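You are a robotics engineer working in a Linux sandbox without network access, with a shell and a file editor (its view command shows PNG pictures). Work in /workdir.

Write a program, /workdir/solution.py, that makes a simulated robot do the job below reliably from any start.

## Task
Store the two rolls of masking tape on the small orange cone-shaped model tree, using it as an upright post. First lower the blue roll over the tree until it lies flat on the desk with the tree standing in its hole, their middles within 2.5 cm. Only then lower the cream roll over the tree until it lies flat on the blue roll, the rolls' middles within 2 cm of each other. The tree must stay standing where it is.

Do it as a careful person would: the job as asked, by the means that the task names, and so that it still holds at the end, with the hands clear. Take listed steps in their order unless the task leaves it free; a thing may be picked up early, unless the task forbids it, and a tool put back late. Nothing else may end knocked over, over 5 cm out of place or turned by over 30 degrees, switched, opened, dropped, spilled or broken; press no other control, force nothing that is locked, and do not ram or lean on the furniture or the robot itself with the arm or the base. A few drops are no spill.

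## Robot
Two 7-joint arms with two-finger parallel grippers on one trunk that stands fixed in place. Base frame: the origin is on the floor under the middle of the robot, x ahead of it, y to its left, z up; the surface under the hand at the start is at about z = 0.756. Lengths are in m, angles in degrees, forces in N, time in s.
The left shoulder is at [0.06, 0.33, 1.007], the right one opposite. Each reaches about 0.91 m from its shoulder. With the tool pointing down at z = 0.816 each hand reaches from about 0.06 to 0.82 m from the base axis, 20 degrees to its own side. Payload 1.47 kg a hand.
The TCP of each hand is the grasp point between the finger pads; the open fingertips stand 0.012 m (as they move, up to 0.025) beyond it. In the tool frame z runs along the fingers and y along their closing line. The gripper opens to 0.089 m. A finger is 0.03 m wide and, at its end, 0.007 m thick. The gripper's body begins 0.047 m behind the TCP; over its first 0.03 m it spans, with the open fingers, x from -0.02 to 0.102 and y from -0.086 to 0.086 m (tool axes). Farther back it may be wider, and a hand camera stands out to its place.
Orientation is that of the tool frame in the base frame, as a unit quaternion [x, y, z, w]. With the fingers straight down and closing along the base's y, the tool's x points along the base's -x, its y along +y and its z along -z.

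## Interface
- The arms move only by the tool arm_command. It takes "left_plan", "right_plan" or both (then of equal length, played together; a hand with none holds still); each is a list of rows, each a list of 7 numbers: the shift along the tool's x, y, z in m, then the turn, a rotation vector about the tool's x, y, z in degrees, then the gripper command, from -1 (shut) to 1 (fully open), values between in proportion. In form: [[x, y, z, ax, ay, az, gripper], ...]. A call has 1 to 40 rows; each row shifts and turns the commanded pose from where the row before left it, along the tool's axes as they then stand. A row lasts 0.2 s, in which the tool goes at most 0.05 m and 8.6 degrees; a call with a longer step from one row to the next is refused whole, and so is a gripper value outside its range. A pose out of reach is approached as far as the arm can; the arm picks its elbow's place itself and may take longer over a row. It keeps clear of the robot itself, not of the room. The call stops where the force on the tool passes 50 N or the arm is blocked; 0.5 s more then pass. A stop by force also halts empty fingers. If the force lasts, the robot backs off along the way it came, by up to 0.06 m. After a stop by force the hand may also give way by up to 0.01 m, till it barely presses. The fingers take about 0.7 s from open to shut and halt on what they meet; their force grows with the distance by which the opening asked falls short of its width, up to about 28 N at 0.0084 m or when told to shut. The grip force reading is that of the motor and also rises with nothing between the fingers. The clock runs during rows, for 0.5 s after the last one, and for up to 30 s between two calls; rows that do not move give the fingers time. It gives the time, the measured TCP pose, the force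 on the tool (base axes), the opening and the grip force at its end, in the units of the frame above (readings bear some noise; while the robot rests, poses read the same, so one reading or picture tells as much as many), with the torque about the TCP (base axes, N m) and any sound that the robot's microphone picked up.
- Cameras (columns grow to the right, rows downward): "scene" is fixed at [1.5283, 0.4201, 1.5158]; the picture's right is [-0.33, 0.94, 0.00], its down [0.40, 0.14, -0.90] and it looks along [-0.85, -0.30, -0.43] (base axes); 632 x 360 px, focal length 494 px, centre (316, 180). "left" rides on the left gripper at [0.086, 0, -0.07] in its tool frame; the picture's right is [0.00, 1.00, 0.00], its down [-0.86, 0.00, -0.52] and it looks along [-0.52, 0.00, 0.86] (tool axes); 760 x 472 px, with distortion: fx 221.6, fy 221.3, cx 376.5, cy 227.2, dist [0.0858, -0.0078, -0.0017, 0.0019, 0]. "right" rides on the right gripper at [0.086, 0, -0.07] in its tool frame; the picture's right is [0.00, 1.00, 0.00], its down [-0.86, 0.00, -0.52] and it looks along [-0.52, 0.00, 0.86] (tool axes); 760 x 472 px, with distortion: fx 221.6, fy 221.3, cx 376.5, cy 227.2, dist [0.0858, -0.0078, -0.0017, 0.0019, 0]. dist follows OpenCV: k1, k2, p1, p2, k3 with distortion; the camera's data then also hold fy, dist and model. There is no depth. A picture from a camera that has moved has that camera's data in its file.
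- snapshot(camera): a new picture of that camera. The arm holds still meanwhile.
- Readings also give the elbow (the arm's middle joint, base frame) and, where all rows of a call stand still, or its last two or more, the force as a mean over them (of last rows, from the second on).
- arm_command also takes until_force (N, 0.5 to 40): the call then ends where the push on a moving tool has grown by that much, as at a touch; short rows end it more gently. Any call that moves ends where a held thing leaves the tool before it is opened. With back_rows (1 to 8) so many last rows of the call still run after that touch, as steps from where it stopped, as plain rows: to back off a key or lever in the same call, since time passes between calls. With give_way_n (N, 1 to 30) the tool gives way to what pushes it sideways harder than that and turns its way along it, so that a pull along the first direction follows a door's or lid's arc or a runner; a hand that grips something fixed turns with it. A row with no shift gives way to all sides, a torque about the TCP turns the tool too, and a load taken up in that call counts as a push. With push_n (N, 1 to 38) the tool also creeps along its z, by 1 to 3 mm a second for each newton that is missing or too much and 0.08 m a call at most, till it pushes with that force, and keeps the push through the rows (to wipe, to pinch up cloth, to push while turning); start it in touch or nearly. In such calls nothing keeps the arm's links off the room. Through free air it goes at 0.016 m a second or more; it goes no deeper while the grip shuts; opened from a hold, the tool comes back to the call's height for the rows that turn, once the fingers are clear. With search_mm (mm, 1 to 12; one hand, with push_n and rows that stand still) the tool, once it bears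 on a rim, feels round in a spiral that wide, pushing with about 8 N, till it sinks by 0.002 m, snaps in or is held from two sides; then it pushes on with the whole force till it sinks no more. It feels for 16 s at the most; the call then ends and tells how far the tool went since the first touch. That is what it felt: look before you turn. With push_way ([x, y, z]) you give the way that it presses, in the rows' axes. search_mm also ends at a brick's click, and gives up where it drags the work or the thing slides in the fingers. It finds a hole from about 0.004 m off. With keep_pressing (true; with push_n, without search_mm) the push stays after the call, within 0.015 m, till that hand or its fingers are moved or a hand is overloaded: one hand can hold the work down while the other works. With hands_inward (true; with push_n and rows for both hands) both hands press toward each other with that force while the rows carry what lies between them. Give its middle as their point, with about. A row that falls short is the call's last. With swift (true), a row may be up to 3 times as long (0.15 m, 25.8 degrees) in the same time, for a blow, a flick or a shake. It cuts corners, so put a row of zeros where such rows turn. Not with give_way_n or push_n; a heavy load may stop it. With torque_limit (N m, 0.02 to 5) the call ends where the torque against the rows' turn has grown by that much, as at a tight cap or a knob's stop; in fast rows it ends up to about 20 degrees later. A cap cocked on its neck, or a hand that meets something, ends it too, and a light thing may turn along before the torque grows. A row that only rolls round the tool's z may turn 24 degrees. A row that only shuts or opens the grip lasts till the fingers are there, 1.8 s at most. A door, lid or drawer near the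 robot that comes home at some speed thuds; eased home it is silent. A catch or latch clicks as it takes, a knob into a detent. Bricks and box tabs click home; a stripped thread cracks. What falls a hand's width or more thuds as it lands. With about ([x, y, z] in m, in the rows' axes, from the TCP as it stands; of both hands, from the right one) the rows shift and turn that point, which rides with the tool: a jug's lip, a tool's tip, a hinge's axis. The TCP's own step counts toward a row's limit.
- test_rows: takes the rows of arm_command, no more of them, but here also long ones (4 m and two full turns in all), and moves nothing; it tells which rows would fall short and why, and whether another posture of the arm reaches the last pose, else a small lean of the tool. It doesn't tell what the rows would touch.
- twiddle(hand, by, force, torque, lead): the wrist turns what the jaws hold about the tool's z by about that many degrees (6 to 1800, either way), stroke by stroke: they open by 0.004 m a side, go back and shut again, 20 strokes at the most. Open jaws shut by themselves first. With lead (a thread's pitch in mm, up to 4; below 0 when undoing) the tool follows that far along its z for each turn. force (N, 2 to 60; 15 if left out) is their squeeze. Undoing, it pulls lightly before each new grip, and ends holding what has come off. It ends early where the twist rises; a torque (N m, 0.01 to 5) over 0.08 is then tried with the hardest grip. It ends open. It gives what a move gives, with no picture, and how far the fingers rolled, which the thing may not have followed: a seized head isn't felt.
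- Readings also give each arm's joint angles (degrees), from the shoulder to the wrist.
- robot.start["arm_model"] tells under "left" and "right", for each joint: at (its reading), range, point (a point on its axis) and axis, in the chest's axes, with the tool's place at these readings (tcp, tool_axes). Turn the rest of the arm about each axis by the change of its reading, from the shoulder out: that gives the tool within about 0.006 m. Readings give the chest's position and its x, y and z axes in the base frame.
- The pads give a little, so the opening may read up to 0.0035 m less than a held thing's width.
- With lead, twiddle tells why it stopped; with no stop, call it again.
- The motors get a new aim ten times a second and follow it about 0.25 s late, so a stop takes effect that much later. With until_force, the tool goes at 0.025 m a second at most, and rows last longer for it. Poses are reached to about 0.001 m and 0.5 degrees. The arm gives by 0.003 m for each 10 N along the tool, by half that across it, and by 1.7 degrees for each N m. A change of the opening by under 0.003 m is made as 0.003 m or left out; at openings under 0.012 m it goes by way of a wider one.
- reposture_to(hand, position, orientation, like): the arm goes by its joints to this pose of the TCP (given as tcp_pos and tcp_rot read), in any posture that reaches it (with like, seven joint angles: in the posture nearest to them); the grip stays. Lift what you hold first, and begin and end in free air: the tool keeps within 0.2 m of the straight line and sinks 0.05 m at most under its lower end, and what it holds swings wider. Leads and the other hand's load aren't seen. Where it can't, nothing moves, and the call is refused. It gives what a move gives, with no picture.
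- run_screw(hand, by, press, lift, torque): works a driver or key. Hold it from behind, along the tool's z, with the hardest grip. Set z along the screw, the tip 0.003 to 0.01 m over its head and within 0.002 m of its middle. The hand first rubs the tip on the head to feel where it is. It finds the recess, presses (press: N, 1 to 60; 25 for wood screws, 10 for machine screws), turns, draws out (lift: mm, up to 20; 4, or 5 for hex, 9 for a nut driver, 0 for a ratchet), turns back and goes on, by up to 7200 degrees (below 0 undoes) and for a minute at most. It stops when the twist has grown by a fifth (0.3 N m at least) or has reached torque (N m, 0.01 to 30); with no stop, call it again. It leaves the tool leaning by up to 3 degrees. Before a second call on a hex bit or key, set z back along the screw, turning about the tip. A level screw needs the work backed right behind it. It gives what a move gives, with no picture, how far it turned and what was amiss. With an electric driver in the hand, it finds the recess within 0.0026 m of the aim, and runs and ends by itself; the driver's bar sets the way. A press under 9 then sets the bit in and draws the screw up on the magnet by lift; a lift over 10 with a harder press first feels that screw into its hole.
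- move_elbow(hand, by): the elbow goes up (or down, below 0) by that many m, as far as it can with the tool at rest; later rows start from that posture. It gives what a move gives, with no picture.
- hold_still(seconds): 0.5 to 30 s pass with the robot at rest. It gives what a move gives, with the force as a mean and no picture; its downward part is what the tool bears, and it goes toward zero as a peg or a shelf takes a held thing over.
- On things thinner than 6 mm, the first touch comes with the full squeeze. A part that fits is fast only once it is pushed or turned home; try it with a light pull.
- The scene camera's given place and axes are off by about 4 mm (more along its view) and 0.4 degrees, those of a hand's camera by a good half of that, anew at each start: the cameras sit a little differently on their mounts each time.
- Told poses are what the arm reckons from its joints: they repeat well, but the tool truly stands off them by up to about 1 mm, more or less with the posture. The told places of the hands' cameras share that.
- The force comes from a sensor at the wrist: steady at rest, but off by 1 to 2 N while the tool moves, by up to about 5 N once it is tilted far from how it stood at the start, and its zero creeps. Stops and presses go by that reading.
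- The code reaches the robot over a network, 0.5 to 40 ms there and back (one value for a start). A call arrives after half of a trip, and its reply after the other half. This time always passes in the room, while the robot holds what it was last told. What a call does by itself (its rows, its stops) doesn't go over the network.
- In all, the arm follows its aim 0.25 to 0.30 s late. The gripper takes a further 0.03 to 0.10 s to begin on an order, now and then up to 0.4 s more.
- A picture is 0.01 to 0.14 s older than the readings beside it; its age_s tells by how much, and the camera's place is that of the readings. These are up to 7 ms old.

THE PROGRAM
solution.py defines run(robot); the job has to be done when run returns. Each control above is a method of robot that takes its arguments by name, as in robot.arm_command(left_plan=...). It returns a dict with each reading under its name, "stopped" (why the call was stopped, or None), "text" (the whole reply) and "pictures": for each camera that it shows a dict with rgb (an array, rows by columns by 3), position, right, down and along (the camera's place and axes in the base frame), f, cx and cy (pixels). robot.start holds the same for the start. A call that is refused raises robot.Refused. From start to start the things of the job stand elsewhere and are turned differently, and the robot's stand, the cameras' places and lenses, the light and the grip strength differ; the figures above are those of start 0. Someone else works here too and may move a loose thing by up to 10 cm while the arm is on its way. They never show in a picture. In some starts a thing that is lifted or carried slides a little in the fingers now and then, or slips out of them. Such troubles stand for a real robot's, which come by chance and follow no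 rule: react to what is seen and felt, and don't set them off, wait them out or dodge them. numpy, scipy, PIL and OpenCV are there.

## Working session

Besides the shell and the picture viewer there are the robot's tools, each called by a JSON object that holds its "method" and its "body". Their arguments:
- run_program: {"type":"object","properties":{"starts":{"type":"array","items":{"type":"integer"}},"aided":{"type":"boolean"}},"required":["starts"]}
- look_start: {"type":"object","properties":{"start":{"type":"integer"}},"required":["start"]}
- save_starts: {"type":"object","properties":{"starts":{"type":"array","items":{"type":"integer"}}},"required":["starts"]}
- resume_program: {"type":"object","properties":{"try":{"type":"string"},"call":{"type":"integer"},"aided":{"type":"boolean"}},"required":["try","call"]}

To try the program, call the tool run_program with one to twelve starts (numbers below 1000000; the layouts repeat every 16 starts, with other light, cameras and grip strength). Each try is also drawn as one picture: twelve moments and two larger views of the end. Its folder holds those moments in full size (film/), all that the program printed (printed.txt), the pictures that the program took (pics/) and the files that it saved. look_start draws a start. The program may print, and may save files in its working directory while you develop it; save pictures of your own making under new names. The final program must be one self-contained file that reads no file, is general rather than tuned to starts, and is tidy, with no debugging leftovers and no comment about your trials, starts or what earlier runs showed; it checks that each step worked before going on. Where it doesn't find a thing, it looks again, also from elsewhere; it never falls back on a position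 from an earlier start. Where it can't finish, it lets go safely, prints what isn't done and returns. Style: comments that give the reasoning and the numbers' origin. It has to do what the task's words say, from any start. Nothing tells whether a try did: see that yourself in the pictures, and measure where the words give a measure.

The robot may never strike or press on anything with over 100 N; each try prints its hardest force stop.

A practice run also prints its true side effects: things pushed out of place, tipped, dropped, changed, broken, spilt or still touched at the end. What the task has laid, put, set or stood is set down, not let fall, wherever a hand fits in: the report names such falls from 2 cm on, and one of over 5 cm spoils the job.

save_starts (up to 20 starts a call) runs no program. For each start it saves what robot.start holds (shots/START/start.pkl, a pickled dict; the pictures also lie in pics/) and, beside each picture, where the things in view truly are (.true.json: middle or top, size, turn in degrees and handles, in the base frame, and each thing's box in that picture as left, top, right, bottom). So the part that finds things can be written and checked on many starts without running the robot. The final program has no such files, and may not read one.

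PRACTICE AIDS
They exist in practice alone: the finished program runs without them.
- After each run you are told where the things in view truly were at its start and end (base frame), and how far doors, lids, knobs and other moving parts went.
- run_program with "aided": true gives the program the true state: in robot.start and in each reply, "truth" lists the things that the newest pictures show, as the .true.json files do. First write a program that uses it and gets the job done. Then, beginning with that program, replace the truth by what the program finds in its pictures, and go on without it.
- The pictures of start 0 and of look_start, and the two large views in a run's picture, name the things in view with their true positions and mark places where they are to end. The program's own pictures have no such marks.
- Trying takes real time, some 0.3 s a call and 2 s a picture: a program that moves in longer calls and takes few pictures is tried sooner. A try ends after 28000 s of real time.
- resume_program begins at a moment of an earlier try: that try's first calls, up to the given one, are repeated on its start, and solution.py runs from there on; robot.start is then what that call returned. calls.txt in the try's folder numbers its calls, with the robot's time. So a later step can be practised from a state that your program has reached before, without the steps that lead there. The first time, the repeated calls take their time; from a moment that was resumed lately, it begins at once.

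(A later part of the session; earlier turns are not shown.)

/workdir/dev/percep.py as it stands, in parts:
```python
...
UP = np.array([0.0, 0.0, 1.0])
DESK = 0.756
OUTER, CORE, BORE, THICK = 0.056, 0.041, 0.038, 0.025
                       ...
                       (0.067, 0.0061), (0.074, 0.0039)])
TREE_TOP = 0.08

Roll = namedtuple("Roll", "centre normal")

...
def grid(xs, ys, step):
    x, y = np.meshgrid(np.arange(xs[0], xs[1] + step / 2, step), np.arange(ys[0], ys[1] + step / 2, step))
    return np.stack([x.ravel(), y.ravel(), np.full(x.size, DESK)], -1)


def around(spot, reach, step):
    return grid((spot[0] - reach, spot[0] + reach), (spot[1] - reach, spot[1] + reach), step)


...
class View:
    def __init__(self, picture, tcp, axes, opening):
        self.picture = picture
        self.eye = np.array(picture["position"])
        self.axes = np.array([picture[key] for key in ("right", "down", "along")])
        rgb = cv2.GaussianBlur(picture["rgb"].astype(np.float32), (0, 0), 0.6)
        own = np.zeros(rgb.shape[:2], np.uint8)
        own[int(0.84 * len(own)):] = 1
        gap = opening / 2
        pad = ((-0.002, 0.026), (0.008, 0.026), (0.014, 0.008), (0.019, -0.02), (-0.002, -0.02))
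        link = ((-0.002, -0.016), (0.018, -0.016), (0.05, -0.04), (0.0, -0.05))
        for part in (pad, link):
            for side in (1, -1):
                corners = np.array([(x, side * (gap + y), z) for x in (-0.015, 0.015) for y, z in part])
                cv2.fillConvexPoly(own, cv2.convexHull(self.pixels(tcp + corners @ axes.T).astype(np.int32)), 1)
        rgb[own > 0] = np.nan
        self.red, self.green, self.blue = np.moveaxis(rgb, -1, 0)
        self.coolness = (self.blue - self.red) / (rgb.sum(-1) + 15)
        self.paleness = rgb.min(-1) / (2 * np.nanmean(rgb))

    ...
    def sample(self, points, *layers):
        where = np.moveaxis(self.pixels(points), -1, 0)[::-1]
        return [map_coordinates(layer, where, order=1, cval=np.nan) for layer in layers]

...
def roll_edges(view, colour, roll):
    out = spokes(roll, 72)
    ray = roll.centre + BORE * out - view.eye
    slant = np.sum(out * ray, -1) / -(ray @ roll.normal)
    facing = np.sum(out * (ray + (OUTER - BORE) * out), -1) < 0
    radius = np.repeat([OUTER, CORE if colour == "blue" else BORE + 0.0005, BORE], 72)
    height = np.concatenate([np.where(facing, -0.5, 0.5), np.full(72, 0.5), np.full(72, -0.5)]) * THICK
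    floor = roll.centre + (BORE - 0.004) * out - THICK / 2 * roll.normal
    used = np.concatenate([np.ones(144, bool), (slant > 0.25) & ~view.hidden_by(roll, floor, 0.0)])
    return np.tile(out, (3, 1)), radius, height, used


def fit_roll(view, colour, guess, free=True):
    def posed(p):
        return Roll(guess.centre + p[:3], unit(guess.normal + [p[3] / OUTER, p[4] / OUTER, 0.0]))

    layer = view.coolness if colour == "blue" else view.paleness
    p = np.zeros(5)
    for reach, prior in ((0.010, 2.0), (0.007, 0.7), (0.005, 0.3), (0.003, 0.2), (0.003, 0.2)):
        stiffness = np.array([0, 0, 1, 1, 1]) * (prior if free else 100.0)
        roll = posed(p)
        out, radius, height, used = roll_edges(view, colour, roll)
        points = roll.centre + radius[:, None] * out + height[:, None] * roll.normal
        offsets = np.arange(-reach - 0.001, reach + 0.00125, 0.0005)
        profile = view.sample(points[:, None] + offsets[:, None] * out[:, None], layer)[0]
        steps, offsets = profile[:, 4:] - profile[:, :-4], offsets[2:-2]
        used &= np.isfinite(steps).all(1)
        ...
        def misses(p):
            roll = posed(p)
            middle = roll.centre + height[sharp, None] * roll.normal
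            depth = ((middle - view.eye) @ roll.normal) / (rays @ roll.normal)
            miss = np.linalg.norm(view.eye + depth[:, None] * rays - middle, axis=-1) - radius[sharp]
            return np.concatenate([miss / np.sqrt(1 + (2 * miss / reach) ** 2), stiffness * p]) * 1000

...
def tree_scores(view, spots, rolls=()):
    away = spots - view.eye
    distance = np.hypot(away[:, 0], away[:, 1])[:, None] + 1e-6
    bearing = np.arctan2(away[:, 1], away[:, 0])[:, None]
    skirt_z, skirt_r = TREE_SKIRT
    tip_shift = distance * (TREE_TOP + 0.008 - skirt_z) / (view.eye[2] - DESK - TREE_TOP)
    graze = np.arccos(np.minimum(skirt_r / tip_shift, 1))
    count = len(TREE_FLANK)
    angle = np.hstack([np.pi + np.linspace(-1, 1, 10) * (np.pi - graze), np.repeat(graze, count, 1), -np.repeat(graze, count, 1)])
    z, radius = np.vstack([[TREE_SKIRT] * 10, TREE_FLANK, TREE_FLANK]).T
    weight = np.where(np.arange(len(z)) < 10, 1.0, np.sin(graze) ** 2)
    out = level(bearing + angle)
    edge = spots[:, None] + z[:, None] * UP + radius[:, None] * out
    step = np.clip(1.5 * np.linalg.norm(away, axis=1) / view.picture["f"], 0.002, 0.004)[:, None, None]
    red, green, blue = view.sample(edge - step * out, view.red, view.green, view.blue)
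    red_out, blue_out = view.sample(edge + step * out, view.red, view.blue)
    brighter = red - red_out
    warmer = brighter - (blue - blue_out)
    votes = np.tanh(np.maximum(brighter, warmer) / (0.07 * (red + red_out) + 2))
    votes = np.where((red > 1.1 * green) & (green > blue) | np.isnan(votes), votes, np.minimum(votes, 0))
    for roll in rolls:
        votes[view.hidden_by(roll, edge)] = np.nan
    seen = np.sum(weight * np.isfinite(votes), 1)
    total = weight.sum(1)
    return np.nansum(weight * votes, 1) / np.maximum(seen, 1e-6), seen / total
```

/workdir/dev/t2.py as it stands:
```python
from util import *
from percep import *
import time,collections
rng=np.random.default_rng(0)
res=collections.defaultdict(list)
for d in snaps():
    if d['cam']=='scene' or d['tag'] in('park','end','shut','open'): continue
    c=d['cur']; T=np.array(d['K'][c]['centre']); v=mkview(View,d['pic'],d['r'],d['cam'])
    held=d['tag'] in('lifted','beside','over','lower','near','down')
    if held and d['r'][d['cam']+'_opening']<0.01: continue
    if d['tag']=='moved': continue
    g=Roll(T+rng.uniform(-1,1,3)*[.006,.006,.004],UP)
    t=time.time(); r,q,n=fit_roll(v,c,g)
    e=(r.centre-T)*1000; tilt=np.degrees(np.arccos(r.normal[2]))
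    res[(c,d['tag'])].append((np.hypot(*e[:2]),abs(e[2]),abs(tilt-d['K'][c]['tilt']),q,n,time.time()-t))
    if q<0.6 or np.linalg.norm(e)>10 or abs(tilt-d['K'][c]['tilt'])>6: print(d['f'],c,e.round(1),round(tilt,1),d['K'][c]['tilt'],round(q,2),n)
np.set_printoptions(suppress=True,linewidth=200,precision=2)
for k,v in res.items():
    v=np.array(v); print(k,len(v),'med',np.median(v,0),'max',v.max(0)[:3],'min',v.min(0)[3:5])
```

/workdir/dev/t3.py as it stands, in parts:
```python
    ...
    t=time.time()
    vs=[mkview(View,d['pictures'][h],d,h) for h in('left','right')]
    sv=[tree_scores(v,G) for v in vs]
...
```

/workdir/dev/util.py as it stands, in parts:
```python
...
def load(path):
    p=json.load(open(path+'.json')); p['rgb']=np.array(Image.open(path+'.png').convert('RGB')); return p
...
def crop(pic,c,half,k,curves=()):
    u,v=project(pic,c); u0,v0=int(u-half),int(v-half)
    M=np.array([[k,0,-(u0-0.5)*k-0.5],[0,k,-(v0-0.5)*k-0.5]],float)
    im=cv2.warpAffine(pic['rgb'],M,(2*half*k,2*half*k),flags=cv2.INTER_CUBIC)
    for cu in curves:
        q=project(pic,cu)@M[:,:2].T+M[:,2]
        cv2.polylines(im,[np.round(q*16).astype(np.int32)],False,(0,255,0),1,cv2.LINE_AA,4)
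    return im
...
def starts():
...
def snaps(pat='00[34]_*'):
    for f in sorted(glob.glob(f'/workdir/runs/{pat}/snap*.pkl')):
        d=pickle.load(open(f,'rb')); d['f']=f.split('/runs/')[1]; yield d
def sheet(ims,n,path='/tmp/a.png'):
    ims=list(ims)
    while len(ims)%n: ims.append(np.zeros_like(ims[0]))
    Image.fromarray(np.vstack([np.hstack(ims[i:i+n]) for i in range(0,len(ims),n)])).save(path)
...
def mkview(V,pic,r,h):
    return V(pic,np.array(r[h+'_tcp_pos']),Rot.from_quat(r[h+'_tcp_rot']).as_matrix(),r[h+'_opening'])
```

View /tmp/a.png

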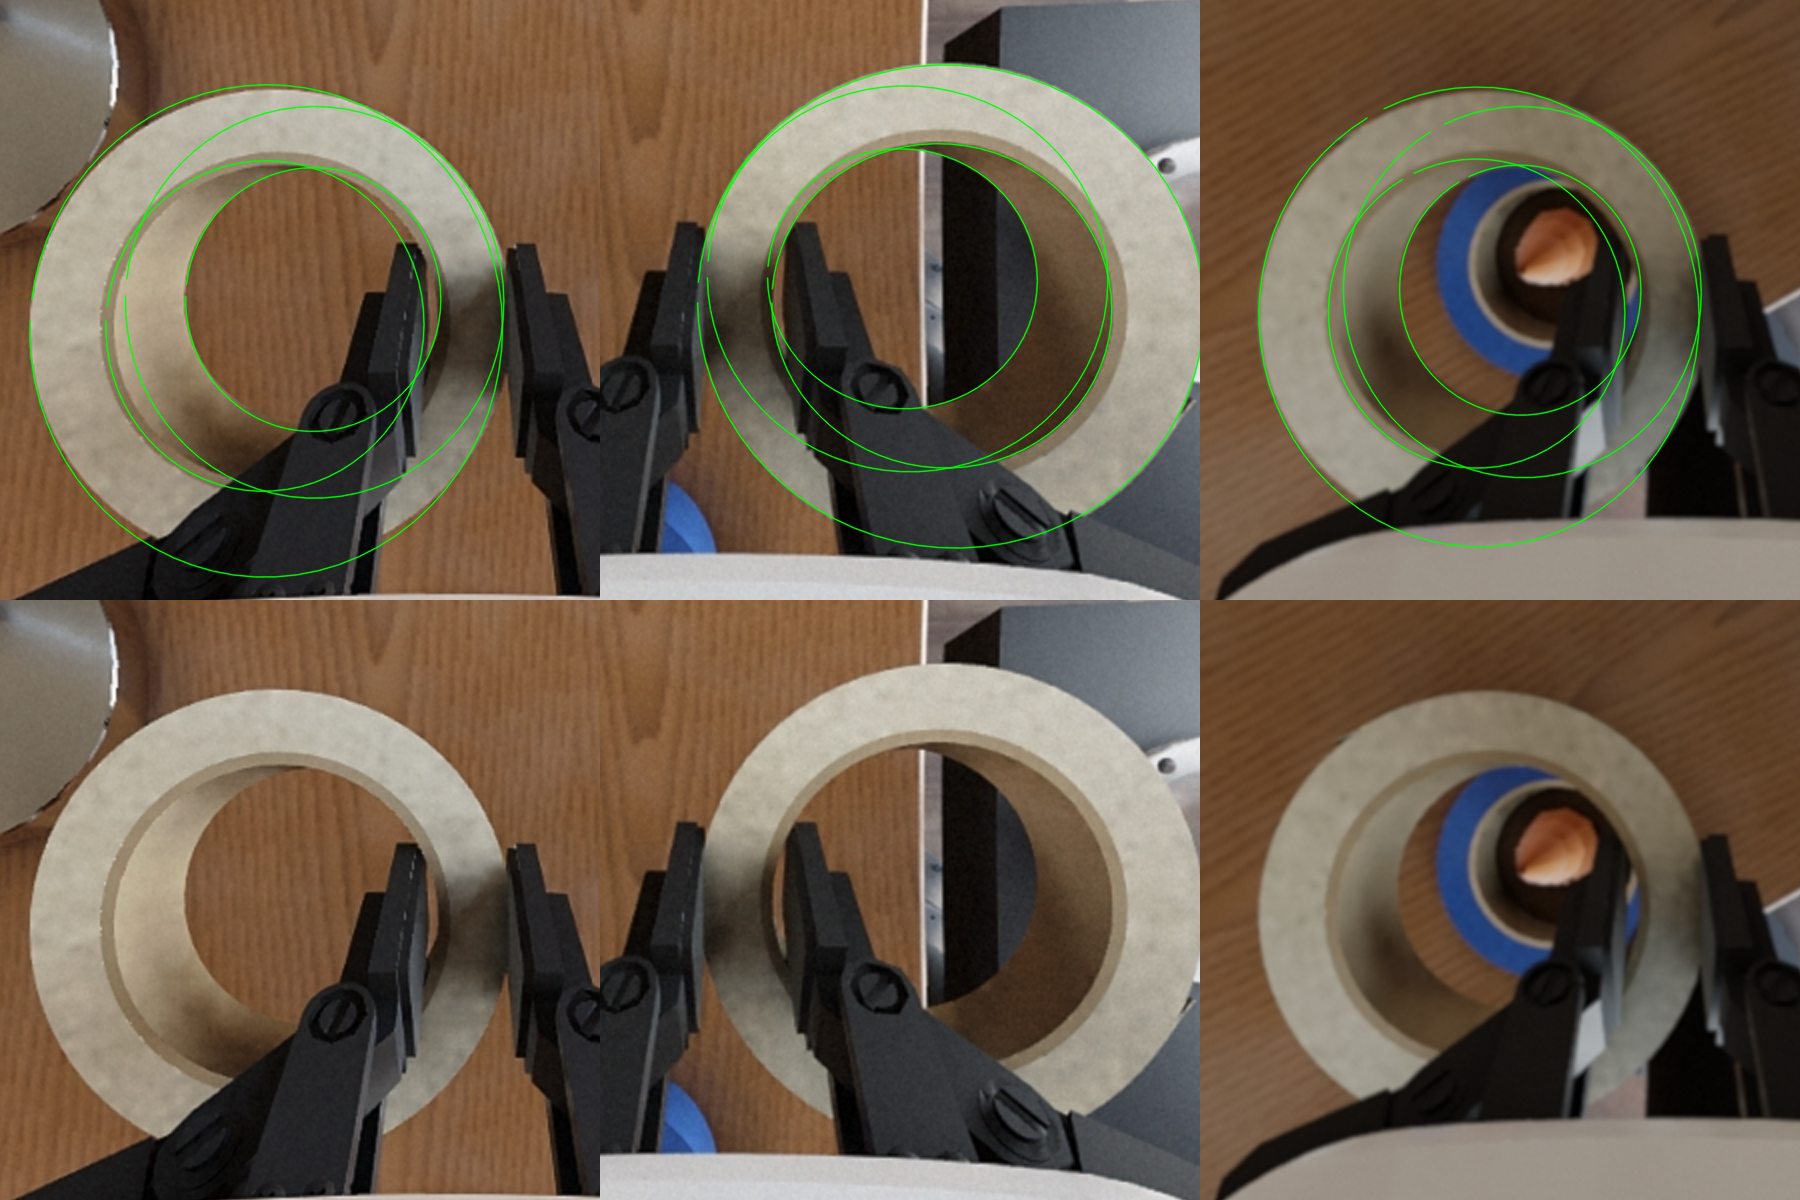

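```bash
cd /workdir/dev; python - <<'EOF'
s=open('percep.py').read()
s=s.replace('CORE if colour == "blue" else BORE + 0.0005','CORE if colour == "blue" else (CORE + BORE) / 2')
s=s.replace('''    p = np.zeros(5)
''','''    slack = np.repeat([0, 0 if colour == "blue" else (CORE - BORE) / 2, 0], 72)
    p = np.zeros(5)
''')
s=s.replace('''            return np.concatenate([miss /''','''            miss -= np.clip(miss, -slack[sharp], slack[sharp])
            return np.concatenate([miss /''')
s=s.replace("(0.003, 0.2), (0.003, 0.2)","(0.004, 0.2), (0.003, 0.2)")
open('percep.py','w').write(s)
EOF
python t2.py | grep cream
cat > t5.py <<'EOF'
from util import *
from percep import *
import collections
res=collections.defaultdict(list)
for d in snaps():
    if d['cam']=='scene' or d['tag'] in('park','end','shut','open','moved'): continue
    v=mkview(View,d['pic'],d['r'],d['cam']); T=np.array(d['K']['tree']['centre']); T[2]=DESK
    if np.linalg.norm((v.eye-T)[:2])>0.3: continue
    rolls=[]
    for c in('blue','cream'):
        g=Roll(np.array(d['K'][c]['centre']),UP); r,q,n=fit_roll(v,c,g); rolls.append(r if q>0.7 and c==d['cur'] else g)
    G=around(T,0.12,0.003); S,W=tree_scores(v,G,rolls); sc=S*np.minimum(1,W/0.4); dd=np.linalg.norm(G-T,axis=1)
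    F=around(T,0.008,0.001); S2,W2=tree_scores(v,F,rolls); s2=S2*np.minimum(1,W2/0.4); i=s2.argmax(); e=F[s2>=s2[i]-0.03].mean(0)-T
    fs=np.where(dd>0.03,sc,-1).max(); w0=tree_scores(v,T[None],rolls)[1][0]
    res[(d['cur'],d['tag'])].append((s2[i],w0,np.linalg.norm(e)*1000,fs))
    if w0>0.35 and (s2[i]<0.75 or np.linalg.norm(e)>0.006): print(d['f'],d['cur'],round(s2[i],2),round(w0,2),(e*1000).round(1),round(fs,2))
np.set_printoptions(suppress=True,linewidth=200,precision=2)
for k,v in res.items():
    v=np.array(v); print(k,len(v),'med',np.median(v,0),'min',v.min(0)[:2],'max',v.max(0)[2:])
EOF
python t5.py
```

```text
004_start25/snap18_right_over.pkl cream [  0.7   1.3 -10.6] 0.7 1 0.73 112
('cream', 'hover') 17 med [  2.13   2.6    0.67   0.99 123.     0.03] max [5.36 7.83 1.98] min [  0.98 119.  ]
('cream', 'low') 17 med [  2.37   2.25   0.42   1.   133.     0.03] max [4.68 6.66 0.88] min [  0.99 131.  ]
('cream', 'bottom') 17 med [  2.28   2.19   0.48   0.99 130.     0.03] max [4.52 6.06 1.13] min [  0.96 127.  ]
('cream', 'lifted') 14 med [  2.     2.18   0.36   0.99 106.5    0.03] max [4.96 8.97 0.72] min [  0.6 103. ]
('cream', 'over') 14 med [  1.84   2.66   0.61   0.97 106.     0.03] max [ 4.39 10.61  1.71] min [  0.73 101.  ]
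('cream', 'lower') 17 med [  2.05   2.26   0.54   0.98 107.     0.03] max [4.6  5.99 2.18] min [  0.89 102.  ]
('cream', 'near') 14 med [  2.04   2.18   0.51   0.97 106.     0.03] max [4.4  9.57 1.62] min [  0.7 103. ]
('cream', 'down') 14 med [  1.87   2.04   0.54   0.95 107.5    0.03] max [4.83 5.3  1.43] min [  0.92 103.  ]
('cream', 'after') 14 med [  2.62   2.91   0.66   1.   128.5    0.03] max [5.09 7.63 3.62] min [  0.96 125.  ]
('cream', 'beside') 11 med [  1.99   2.01   0.5    0.98 108.     0.03] max [4.9  5.84 1.23] min [  0.95 103.  ]
('cream', 'check') 11 med [  2.24   2.79   0.46   1.   172.     0.03] max [4.46 6.84 1.62] min [  1. 171.]
003_start0/snap08_left_lower.pkl blue 0.73 0.78 [ 0.2 -1.3  0. ] 0.38
003_start0/snap09_left_lower.pkl blue 0.65 0.86 [ 0.8 -0.3  0. ] 0.63
003_start11/snap12_right_lower.pkl blue 0.48 0.81 [ 1. -2.  0.] 0.57
004_start18/snap08_left_lower.pkl blue 0.61 0.85 [-3.5  3.   0. ] 0.52
004_start19/snap12_left_lower.pkl blue 0.59 0.85 [-0.4 -1.3  0. ] 0.51
004_start20/snap08_left_lower.pkl blue 0.53 0.75 [ 1.3  1.7 -0. ] 0.65
004_start22/snap08_left_lower.pkl blue 0.56 0.85 [-0.6  1.1  0. ] 0.53
004_start24/snap08_left_hover.pkl blue 0.99 1.0 [ 2.7 -6.7  0. ] 0.66
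004_start24/snap09_left_low.pkl blue 0.99 1.0 [ 1.2 -6.8  0. ] 0.72
004_start24/snap10_left_bottom.pkl blue 0.99 0.88 [ 1.3 -7.6  0. ] 0.76
004_start24/snap11_left_lifted.pkl blue 0.99 0.76 [ 1.1 -7.4  0. ] 0.85
004_start24/snap14_left_lower.pkl blue 0.74 0.8 [ 3.6 -1.8  0. ] 0.54
004_start24/snap19_left_hover.pkl cream 0.99 1.0 [ 6.2 -0.4  0. ] 0.77
004_start24/snap29_left_check.pkl cream 1.0 1.0 [ 6.3 -1.8  0. ] 0.51
004_start25/snap18_right_over.pkl cream 1.0 0.69 [ 3.1 -5.6  0. ] 0.55
004_start25/snap19_right_lower.pkl cream 1.0 0.8 [ 2. -6.  0.] 0.59
004_start25/snap20_right_near.pkl cream 1.0 0.77 [ 2.1 -6.   0. ] 0.7
004_start25/snap21_right_down.pkl cream 1.0 0.86 [ 1.4 -6.1  0. ] 0.79
004_start25/snap23_right_check.pkl cream 1.0 1.0 [ 6.2 -5.2  0. ] 0.63
004_start26/snap13_left_lower.pkl blue 0.51 0.8 [1.  0.5 0. ] 0.47
004_start28/snap03_left_low.pkl blue 0.99 0.46 [ 3.5 -5.3  0. ] 0.34
004_start28/snap11_left_lower.pkl blue 0.68 0.8 [ 3.5 -0.5  0. ] 0.53
004_start28/snap26_left_check.pkl cream 1.0 1.0 [6.1 0.9 0. ] 0.62
004_start29/snap08_left_lower.pkl blue 0.72 0.85 [2.7 2.4 0. ] 0.55
004_start29/snap17_right_beside.pkl cream 1.0 0.59 [ 2.1 -5.8  0. ] 0.48
004_start29/snap23_right_check.pkl cream 1.0 1.0 [ 4.3 -4.7  0. ] 0.71
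004_start30/snap11_left_lower.pkl blue 0.68 0.85 [-0.6  1.6  0. ] 0.56
('blue', 'over') 14 med [0.93 0.69 1.84 0.41] min [0.78 0.5 ] max [5.1  0.63]
('blue', 'lower') 17 med [0.68 0.81 2.13 0.53] min [0.48 0.75] max [4.77 0.65]
('blue', 'near') 14 med [1.   0.87 2.45 0.65] min [0.93 0.87] max [4.6  0.69]
('blue', 'down') 14 med [1.   0.87 2.39 0.56] min [0.87 0.83] max [5.44 0.8 ]
('blue', 'after') 14 med [1.   0.69 3.32 0.62] min [1.  0.6] max [5.47 0.7 ]
('cream', 'over') 14 med [1.   0.68 2.9  0.53] min [1.   0.45] max [6.42 0.73]
('cream', 'lower') 17 med [1.   0.85 2.35 0.57] min [0.99 0.72] max [6.32 0.73]
('cream', 'near') 14 med [1.   0.86 2.37 0.65] min [0.99 0.77] max [6.35 0.74]
('cream', 'down') 14 med [1.   0.86 2.42 0.67] min [1.   0.82] max [6.23 0.79]
('cream', 'after') 14 med [1.   0.66 2.86 0.59] min [1.   0.63] max [5.52 0.72]
('blue', 'hover') 14 med [0.98 1.   2.84 0.45] min [0. 0.] max [7.26 0.66]
('blue', 'low') 14 med [0.85 0.31 2.59 0.44] min [0. 0.] max [6.88 0.72]
('blue', 'bottom') 12 med [0.36 0.1  0.94 0.42] min [0. 0.] max [7.68 0.76]
('blue', 'lifted') 10 med [0.98 0.88 2.91 0.46] min [0. 0.] max [7.46 0.85]
('cream', 'hover') 10 med [0.94 0.31 2.97 0.56] min [0. 0.] max [6.72 0.77]
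('cream', 'low') 11 med [0.   0.   0.   0.42] min [0. 0.] max [6.03 0.67]
('cream', 'bottom') 11 med [0.   0.   0.   0.32] min [0. 0.] max [2.69 0.55]
('cream', 'lifted') 11 med [0.84 0.29 3.07 0.43] min [0. 0.] max [5.94 0.9 ]
('blue', 'beside') 13 med [0.97 0.59 1.8  0.54] min [0. 0.] max [5.   0.82]
('blue', 'check') 11 med [1.   1.   2.18 0.54] min [1. 1.] max [4.88 0.65]
('cream', 'beside') 11 med [1.   0.61 3.34 0.47] min [1.   0.58] max [6.13 0.79]
('cream', 'check') 11 med [1.   1.   3.73 0.62] min [0.99 1.  ] max [8.12 0.71]
```

```bash
cd /workdir/dev; cat > t6.py <<'EOF'
from util import *
from percep import *
ims=[]
def add(pic,T,txt):
    half=int(0.06*221/np.linalg.norm(np.array(pic['position'])-T)*1.3)
    a=cv2.resize(crop(pic,T,half,6),(250,250),interpolation=cv2.INTER_AREA); cv2.putText(a,txt,(3,15),0,0.5,(255,255,0),1); ims.append(a)
for s,d,K in starts():
    if s in(15,32,43,46,63,82,85,91):
        for h in('left','right'): add(d['pictures'][h],np.array(K['tree']['centre']),f'{s}{h}')
for d in snaps():
    if any(d['f'].startswith(w) for w in['003_start11/snap12','004_start20/snap08','004_start26/snap13','004_start22/snap08','004_start19/snap12']): add(d['pic'],np.array(d['K']['tree']['centre']),d['f'][:18])
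sheet(ims,7)
EOF
python t6.py
```

```text
(no output)
```

View /tmp/a.png

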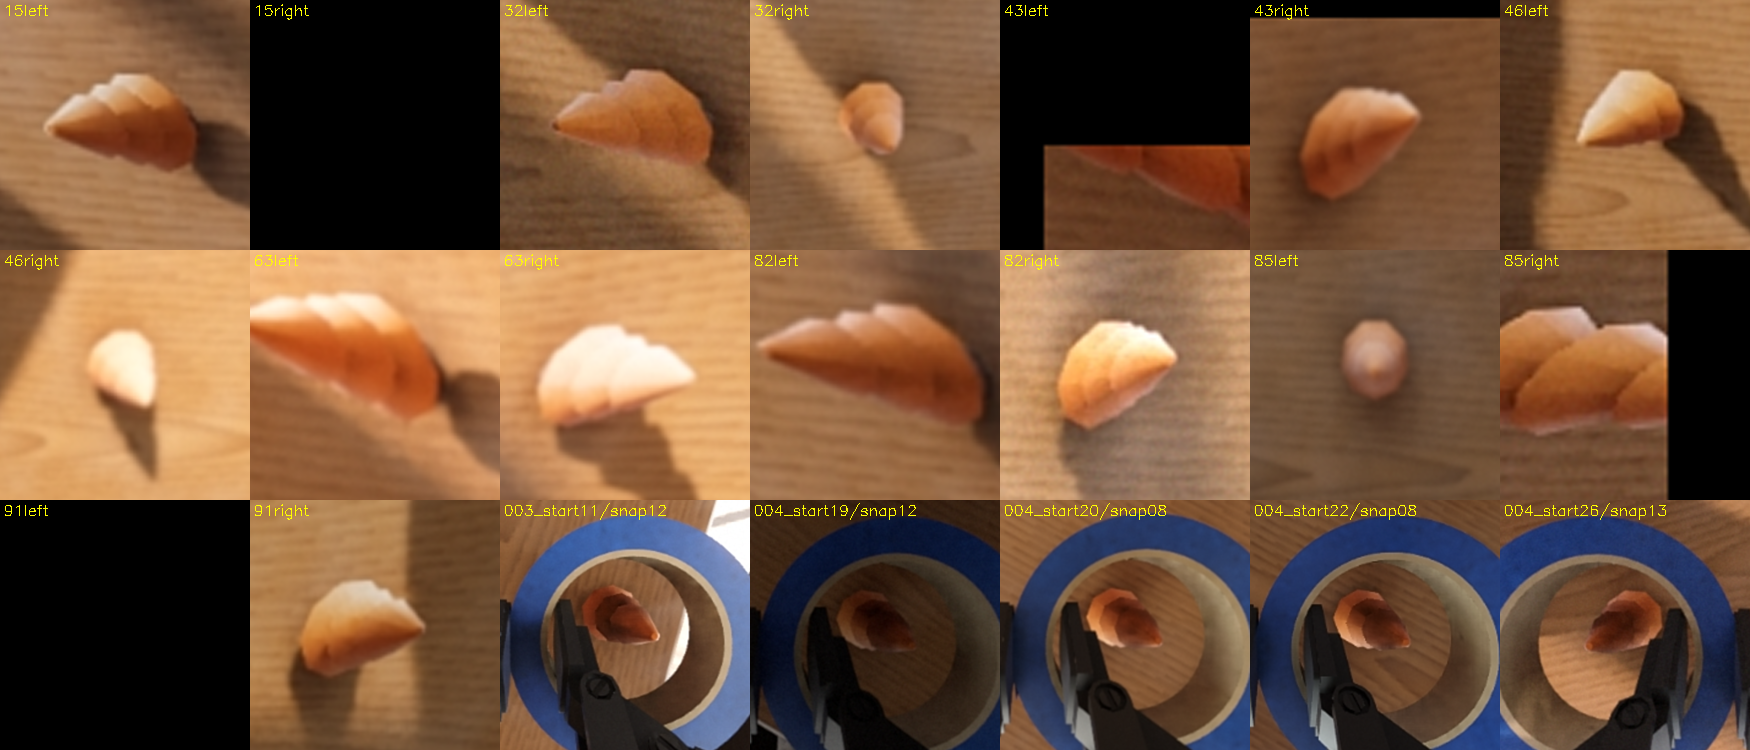

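```bash
cd /workdir/dev; python - <<'EOF'
s=open('percep.py').read()
old=s[s.index("    red, green, blue = view.sample(edge - step"):s.index("    for roll in rolls:")]
new='''    red, green, blue = view.sample(edge - step * out, view.red, view.green, view.blue)
    red_out, green_out, blue_out = view.sample(edge + step * out, view.red, view.green, view.blue)
    scale = 0.07 * (red + red_out) + 2
    brighter = np.maximum(red - red_out, KG * (green - green_out)) / scale
    warmer = (red - blue - red_out + blue_out) / scale
    redder = ((green_out + 3) / (red_out + 3) - (green + 3) / (red + 3)) * KR
    votes = np.tanh(np.maximum(np.maximum(brighter, warmer), redder))
    votes = np.where((red > KI * green) & (green > blue) | np.isnan(votes), votes, np.minimum(votes, 0))
'''
s=s.replace(old,new).replace("TREE_TOP = 0.08\n","TREE_TOP = 0.08\nKG,KR,KI=1,10,1.03\n")
open('percep.py','w').write(s)
EOF
cat > t7.py <<'EOF'
from util import *
import percep
from percep import *
import sys
G=grid((0.18,0.72),(-0.5,0.5),0.004)
SS=[([mkview(View,d['pictures'][h],d,h) for h in('left','right')],np.array(K['tree']['centre'])) for s,d,K in starts() if s in(15,32,43,46,63,82,85,91,2,4,8,10,35,53,61,72)]
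SN=[]
for d in snaps():
    if d['cur']=='blue' and d['tag'] in('lower','over'):
        v=mkview(View,d['pic'],d['r'],d['cam']); T=np.array(d['K']['tree']['centre']); T[2]=DESK
        SN.append((v,T,[fit_roll(v,'blue',Roll(np.array(d['K']['blue']['centre']),UP))[0]]))
np.set_printoptions(suppress=True,linewidth=200,precision=2)
for k in eval(sys.argv[1]):
    percep.KG,percep.KR,percep.KI=k; tr=[];fa=[]
    for vs,T in SS:
        sv=[tree_scores(v,G) for v in vs]; S=np.array([a for a,b in sv]); W=np.array([b for a,b in sv])
        sc=(S*W).sum(0)/np.maximum(W.sum(0),0.8); dd=np.linalg.norm((G-T)[:,:2],axis=1)
        tr.append(sc[dd<0.015].max()); fa.append(sc[dd>0.04].max())
    print(k,'true',np.array(tr),'\n      false',np.array(fa))
    tr=[];fa=[]
    for v,T,rolls in SN:
        g=around(T,0.12,0.003); S,W=tree_scores(v,g,rolls); sc=S*np.minimum(1,W/0.4); dd=np.linalg.norm(g-T,axis=1)
        tr.append(sc[dd<0.01].max()); fa.append(sc[dd>0.03].max())
    print('   hole true',np.sort(tr)[:6],'false',np.sort(fa)[-6:])
EOF
python t7.py "[(0,0,1.1),(1,10,1.03),(0.7,7,1.03)]" > /tmp/o1 & python t7.py "[(1,14,1.03),(0,10,1.03),(1,10,1.08)]" > /tmp/o2; wait; cat /tmp/o1 /tmp/o2
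```

```text
(0, 0, 1.1) true [0.81 0.87 0.97 0.81 0.76 0.8  0.87 0.82 0.57 0.9  0.98 0.56 0.99 0.7  0.81 0.72] 
      false [0.6  0.75 0.85 0.69 0.7  0.65 0.69 0.73 0.75 0.75 0.79 0.64 0.83 0.59 0.73 0.66]
   hole true [0.49 0.55 0.56 0.62 0.63 0.63] false [0.57 0.59 0.62 0.63 0.63 0.65]
(1, 10, 1.03) true [0.87 0.89 0.97 0.84 0.97 0.89 0.91 0.85 0.89 0.9  0.98 0.84 0.99 0.88 0.84 0.96] 
      false [0.67 0.8  0.86 0.74 0.81 0.74 0.76 0.74 0.8  0.75 0.79 0.73 0.85 0.7  0.73 0.76]
   hole true [0.88 0.89 0.89 0.89 0.9  0.9 ] false [0.63 0.63 0.66 0.76 0.79 0.83]
(0.7, 7, 1.03) true [0.86 0.88 0.97 0.83 0.94 0.86 0.9  0.84 0.82 0.9  0.98 0.78 0.99 0.86 0.83 0.94] 
      false [0.63 0.77 0.85 0.72 0.77 0.72 0.73 0.73 0.75 0.75 0.79 0.69 0.84 0.67 0.73 0.74]
   hole true [0.81 0.82 0.82 0.84 0.85 0.85] false [0.62 0.63 0.64 0.76 0.76 0.81]
(1, 14, 1.03) true [0.89 0.91 0.98 0.85 0.98 0.92 0.93 0.87 0.9  0.93 0.99 0.86 0.99 0.9  0.85 0.97] 
      false [0.7  0.82 0.87 0.74 0.81 0.77 0.78 0.75 0.85 0.76 0.79 0.77 0.85 0.73 0.74 0.78]
   hole true [0.91 0.93 0.93 0.93 0.94 0.94] false [0.64 0.65 0.68 0.77 0.79 0.84]
(0, 10, 1.03) true [0.87 0.89 0.97 0.83 0.95 0.89 0.91 0.85 0.79 0.9  0.98 0.74 0.99 0.88 0.84 0.94] 
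      false [0.67 0.79 0.85 0.69 0.7  0.74 0.74 0.74 0.78 0.75 0.79 0.72 0.83 0.7  0.73 0.76]
   hole true [0.88 0.89 0.89 0.89 0.9  0.9 ] false [0.61 0.63 0.66 0.75 0.76 0.83]
(1, 10, 1.08) true [0.85 0.89 0.97 0.84 0.97 0.89 0.91 0.85 0.77 0.9  0.98 0.76 0.99 0.86 0.84 0.96] 
      false [0.67 0.78 0.86 0.74 0.81 0.74 0.76 0.74 0.8  0.75 0.79 0.73 0.85 0.7  0.73 0.74]
   hole true [0.88 0.89 0.89 0.89 0.9  0.9 ] false [0.6  0.62 0.63 0.65 0.66 0.83]
```

```bash
cd /workdir/dev; python -c "
from util import *
for s,d,K in starts()[:16]:
    th={}
    for c in ['scene','left','right']:
        for t in json.load(open(f'/workdir/shots/{s}/pics/000_{c}.true.json'))['things']:
            if 'centre' in t: th[t['name']]=t
    b,c,t=[np.array(K[k]['centre'][:2]) for k in('blue','cream','tree')]
    print(s,b,c,t,'d',round(np.linalg.norm(b-t),2),round(np.linalg.norm(c-t),2),round(np.linalg.norm(c-b),2),'lamp',th['desk lamp']['centre'][:2],'lorry',th['model lorry']['centre'][:2])
print({k:(v['centre'],v['size']) for k,v in th.items() if 'key' not in k})
"
```

```text
0 [0.368 0.372] [ 0.402 -0.36 ] [ 0.379 -0.089] d 0.46 0.27 0.73 lamp [0.605, -0.45] lorry [0.65, 0.275]Traceback (most recent call last):
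  File "<string>", line 9, in <module>
    print(s,b,c,t,'d',round(np.linalg.norm(b-t),2),round(np.linalg.norm(c-t),2),round(np.linalg.norm(c-b),2),'lamp',th['desk lamp']['centre'][:2],'lorry',th['model lorry']['centre'][:2])
                                                                                                                                                          ~~^^^^^^^^^^^^^^^
KeyError: 'model lorry'
```

View /workdir/runs/004_start18/film.png

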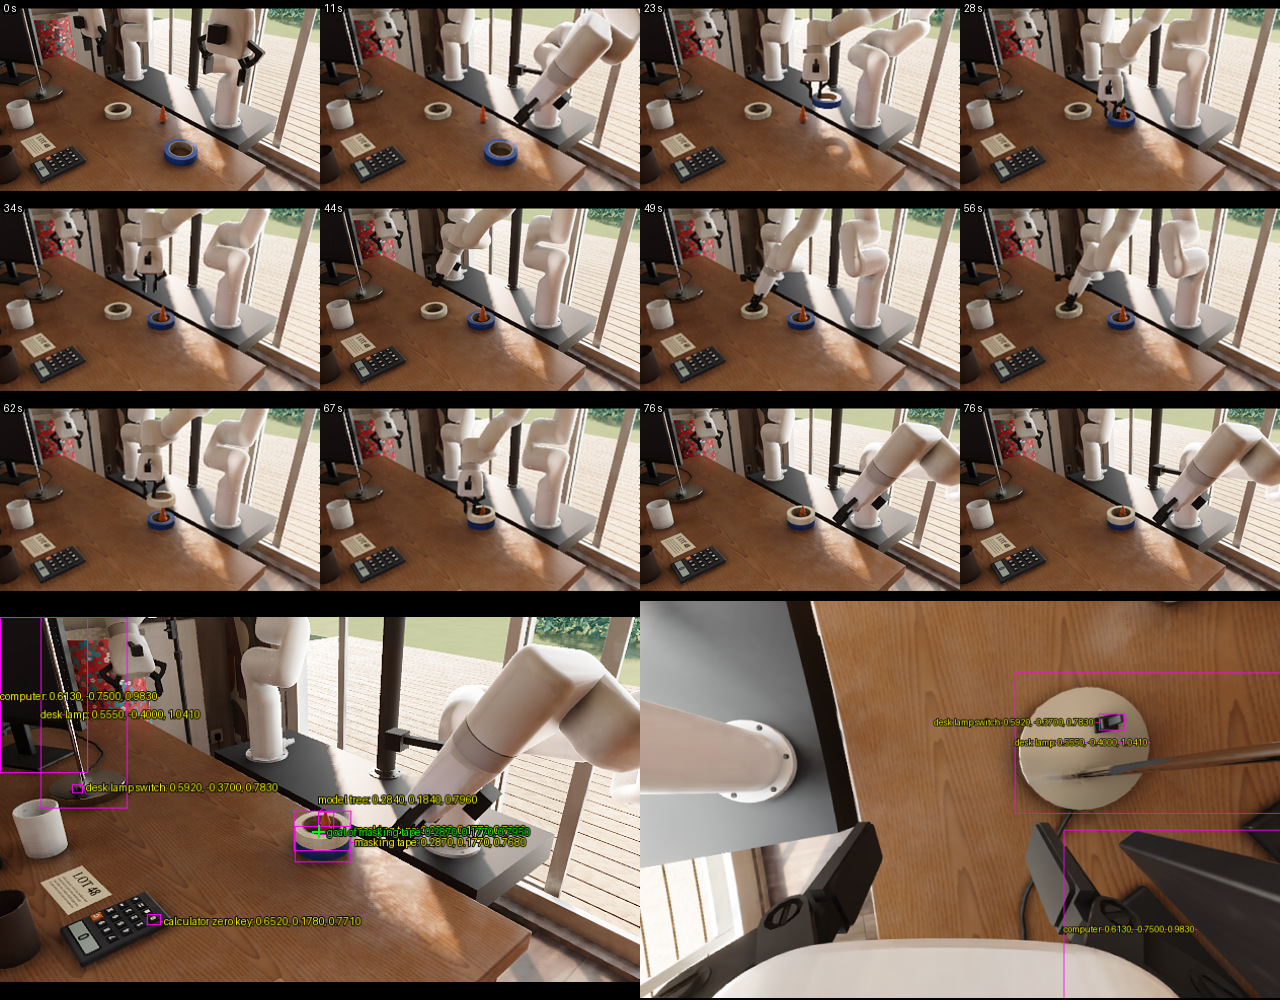

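```bash
cd /workdir/dev; python -c "
from util import *
for s,d,K in starts()[:16]:
    th={}
    for c in ['scene','left','right']:
        for t in json.load(open(f'/workdir/shots/{s}/pics/000_{c}.true.json'))['things']:
            if 'centre' in t: th[t['name']]=t
    b,c,t=[np.array(K[k]['centre'][:2]) for k in('blue','cream','tree')]
    print(s,b,c,t,'d',round(np.linalg.norm(b-t),2),round(np.linalg.norm(c-t),2),round(np.linalg.norm(c-b),2),'lamp',th['desk lamp']['centre'][:2],'lorry',th.get('model lorry',{}).get('centre'))
print({k:(v['centre'],v['size']) for k,v in th.items() if 'key' not in k})
"
```

```text
0 [0.368 0.372] [ 0.402 -0.36 ] [ 0.379 -0.089] d 0.46 0.27 0.73 lamp [0.605, -0.45] lorry [0.65, 0.275, 0.776]
1 [0.316 0.182] [ 0.413 -0.142] [0.459 0.107] d 0.16 0.25 0.34 lamp [0.605, -0.45] lorry NoneTraceback (most recent call last):
  File "<string>", line 9, in <module>
    print(s,b,c,t,'d',round(np.linalg.norm(b-t),2),round(np.linalg.norm(c-t),2),round(np.linalg.norm(c-b),2),'lamp',th['desk lamp']['centre'][:2],'lorry',th.get('model lorry',{}).get('centre'))
                                                                                                                    ~~^^^^^^^^^^^^^
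KeyError: 'desk lamp'
```

```bash
cd /workdir/dev; python -c "
from util import *
for s,d,K in starts()[:16]:
    th={}
    for c in ['scene','left','right']:
        for t in json.load(open(f'/workdir/shots/{s}/pics/000_{c}.true.json'))['things']:
            if 'centre' in t: th[t['name']]=t
    b,c,t=[np.array(K[k]['centre'][:2]) for k in('blue','cream','tree')]
    print(s,b,c,t,'d',round(np.linalg.norm(b-t),2),round(np.linalg.norm(c-t),2),round(np.linalg.norm(c-b),2),'lamp',th.get('desk lamp',{}).get('centre'),'lorry',th.get('model lorry',{}).get('centre'))
print({k:(v['centre'],v['size']) for k,v in th.items() if 'key' not in k})
"
```

```text
0 [0.368 0.372] [ 0.402 -0.36 ] [ 0.379 -0.089] d 0.46 0.27 0.73 lamp [0.605, -0.45, 1.041] lorry [0.65, 0.275, 0.776]
1 [0.316 0.182] [ 0.413 -0.142] [0.459 0.107] d 0.16 0.25 0.34 lamp [0.605, -0.45, 1.041] lorry None
2 [0.372 0.371] [ 0.377 -0.006] [0.284 0.184] d 0.21 0.21 0.38 lamp None lorry [0.6, 0.468, 0.776]
3 [0.463 0.249] [ 0.557 -0.212] [0.41 0.06] d 0.2 0.31 0.47 lamp None lorry None
4 [0.429 0.373] [ 0.419 -0.124] [0.464 0.015] d 0.36 0.15 0.5 lamp None lorry None
5 [0.56 0.  ] [ 0.366 -0.329] [0.387 0.113] d 0.21 0.44 0.38 lamp None lorry [0.7, 0.229, 0.776]
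6 [0.436 0.385] [0.409 0.031] [0.474 0.208] d 0.18 0.19 0.36 lamp None lorry None
7 [0.474 0.339] [ 0.489 -0.033] [0.412 0.199] d 0.15 0.24 0.37 lamp None lorry [0.65, 0.484, 0.776]
8 [0.39  0.418] [ 0.334 -0.096] [0.385 0.121] d 0.3 0.22 0.52 lamp None lorry None
9 [0.41  0.358] [ 0.257 -0.345] [ 0.373 -0.178] d 0.54 0.2 0.72 lamp [0.555, -0.45, 1.041] lorry [0.552, 0.31, 0.776]
10 [0.488 0.315] [ 0.343 -0.107] [0.385 0.104] d 0.23 0.22 0.45 lamp None lorry [0.65, 0.492, 0.776]
11 [ 0.366 -0.037] [ 0.487 -0.192] [ 0.315 -0.336] d 0.3 0.22 0.2 lamp [0.605, -0.5, 1.041] lorry [0.65, 0.175, 0.776]
12 [0.474 0.417] [ 0.412 -0.114] [0.405 0.142] d 0.28 0.26 0.53 lamp None lorry [0.65, 0.427, 0.776]
13 [0.325 0.298] [ 0.462 -0.322] [ 0.415 -0.006] d 0.32 0.32 0.63 lamp None lorry [0.538, 0.26, 0.776]
14 [0.421 0.229] [ 0.411 -0.289] [ 0.394 -0.093] d 0.32 0.2 0.52 lamp None lorry [0.578, 0.26, 0.776]
15 [0.505 0.474] [ 0.482 -0.018] [0.319 0.265] d 0.28 0.33 0.49 lamp None lorry NoneTraceback (most recent call last):
  File "<string>", line 10, in <module>
    print({k:(v['centre'],v['size']) for k,v in th.items() if 'key' not in k})
                          ~^^^^^^^^
KeyError: 'size'
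```

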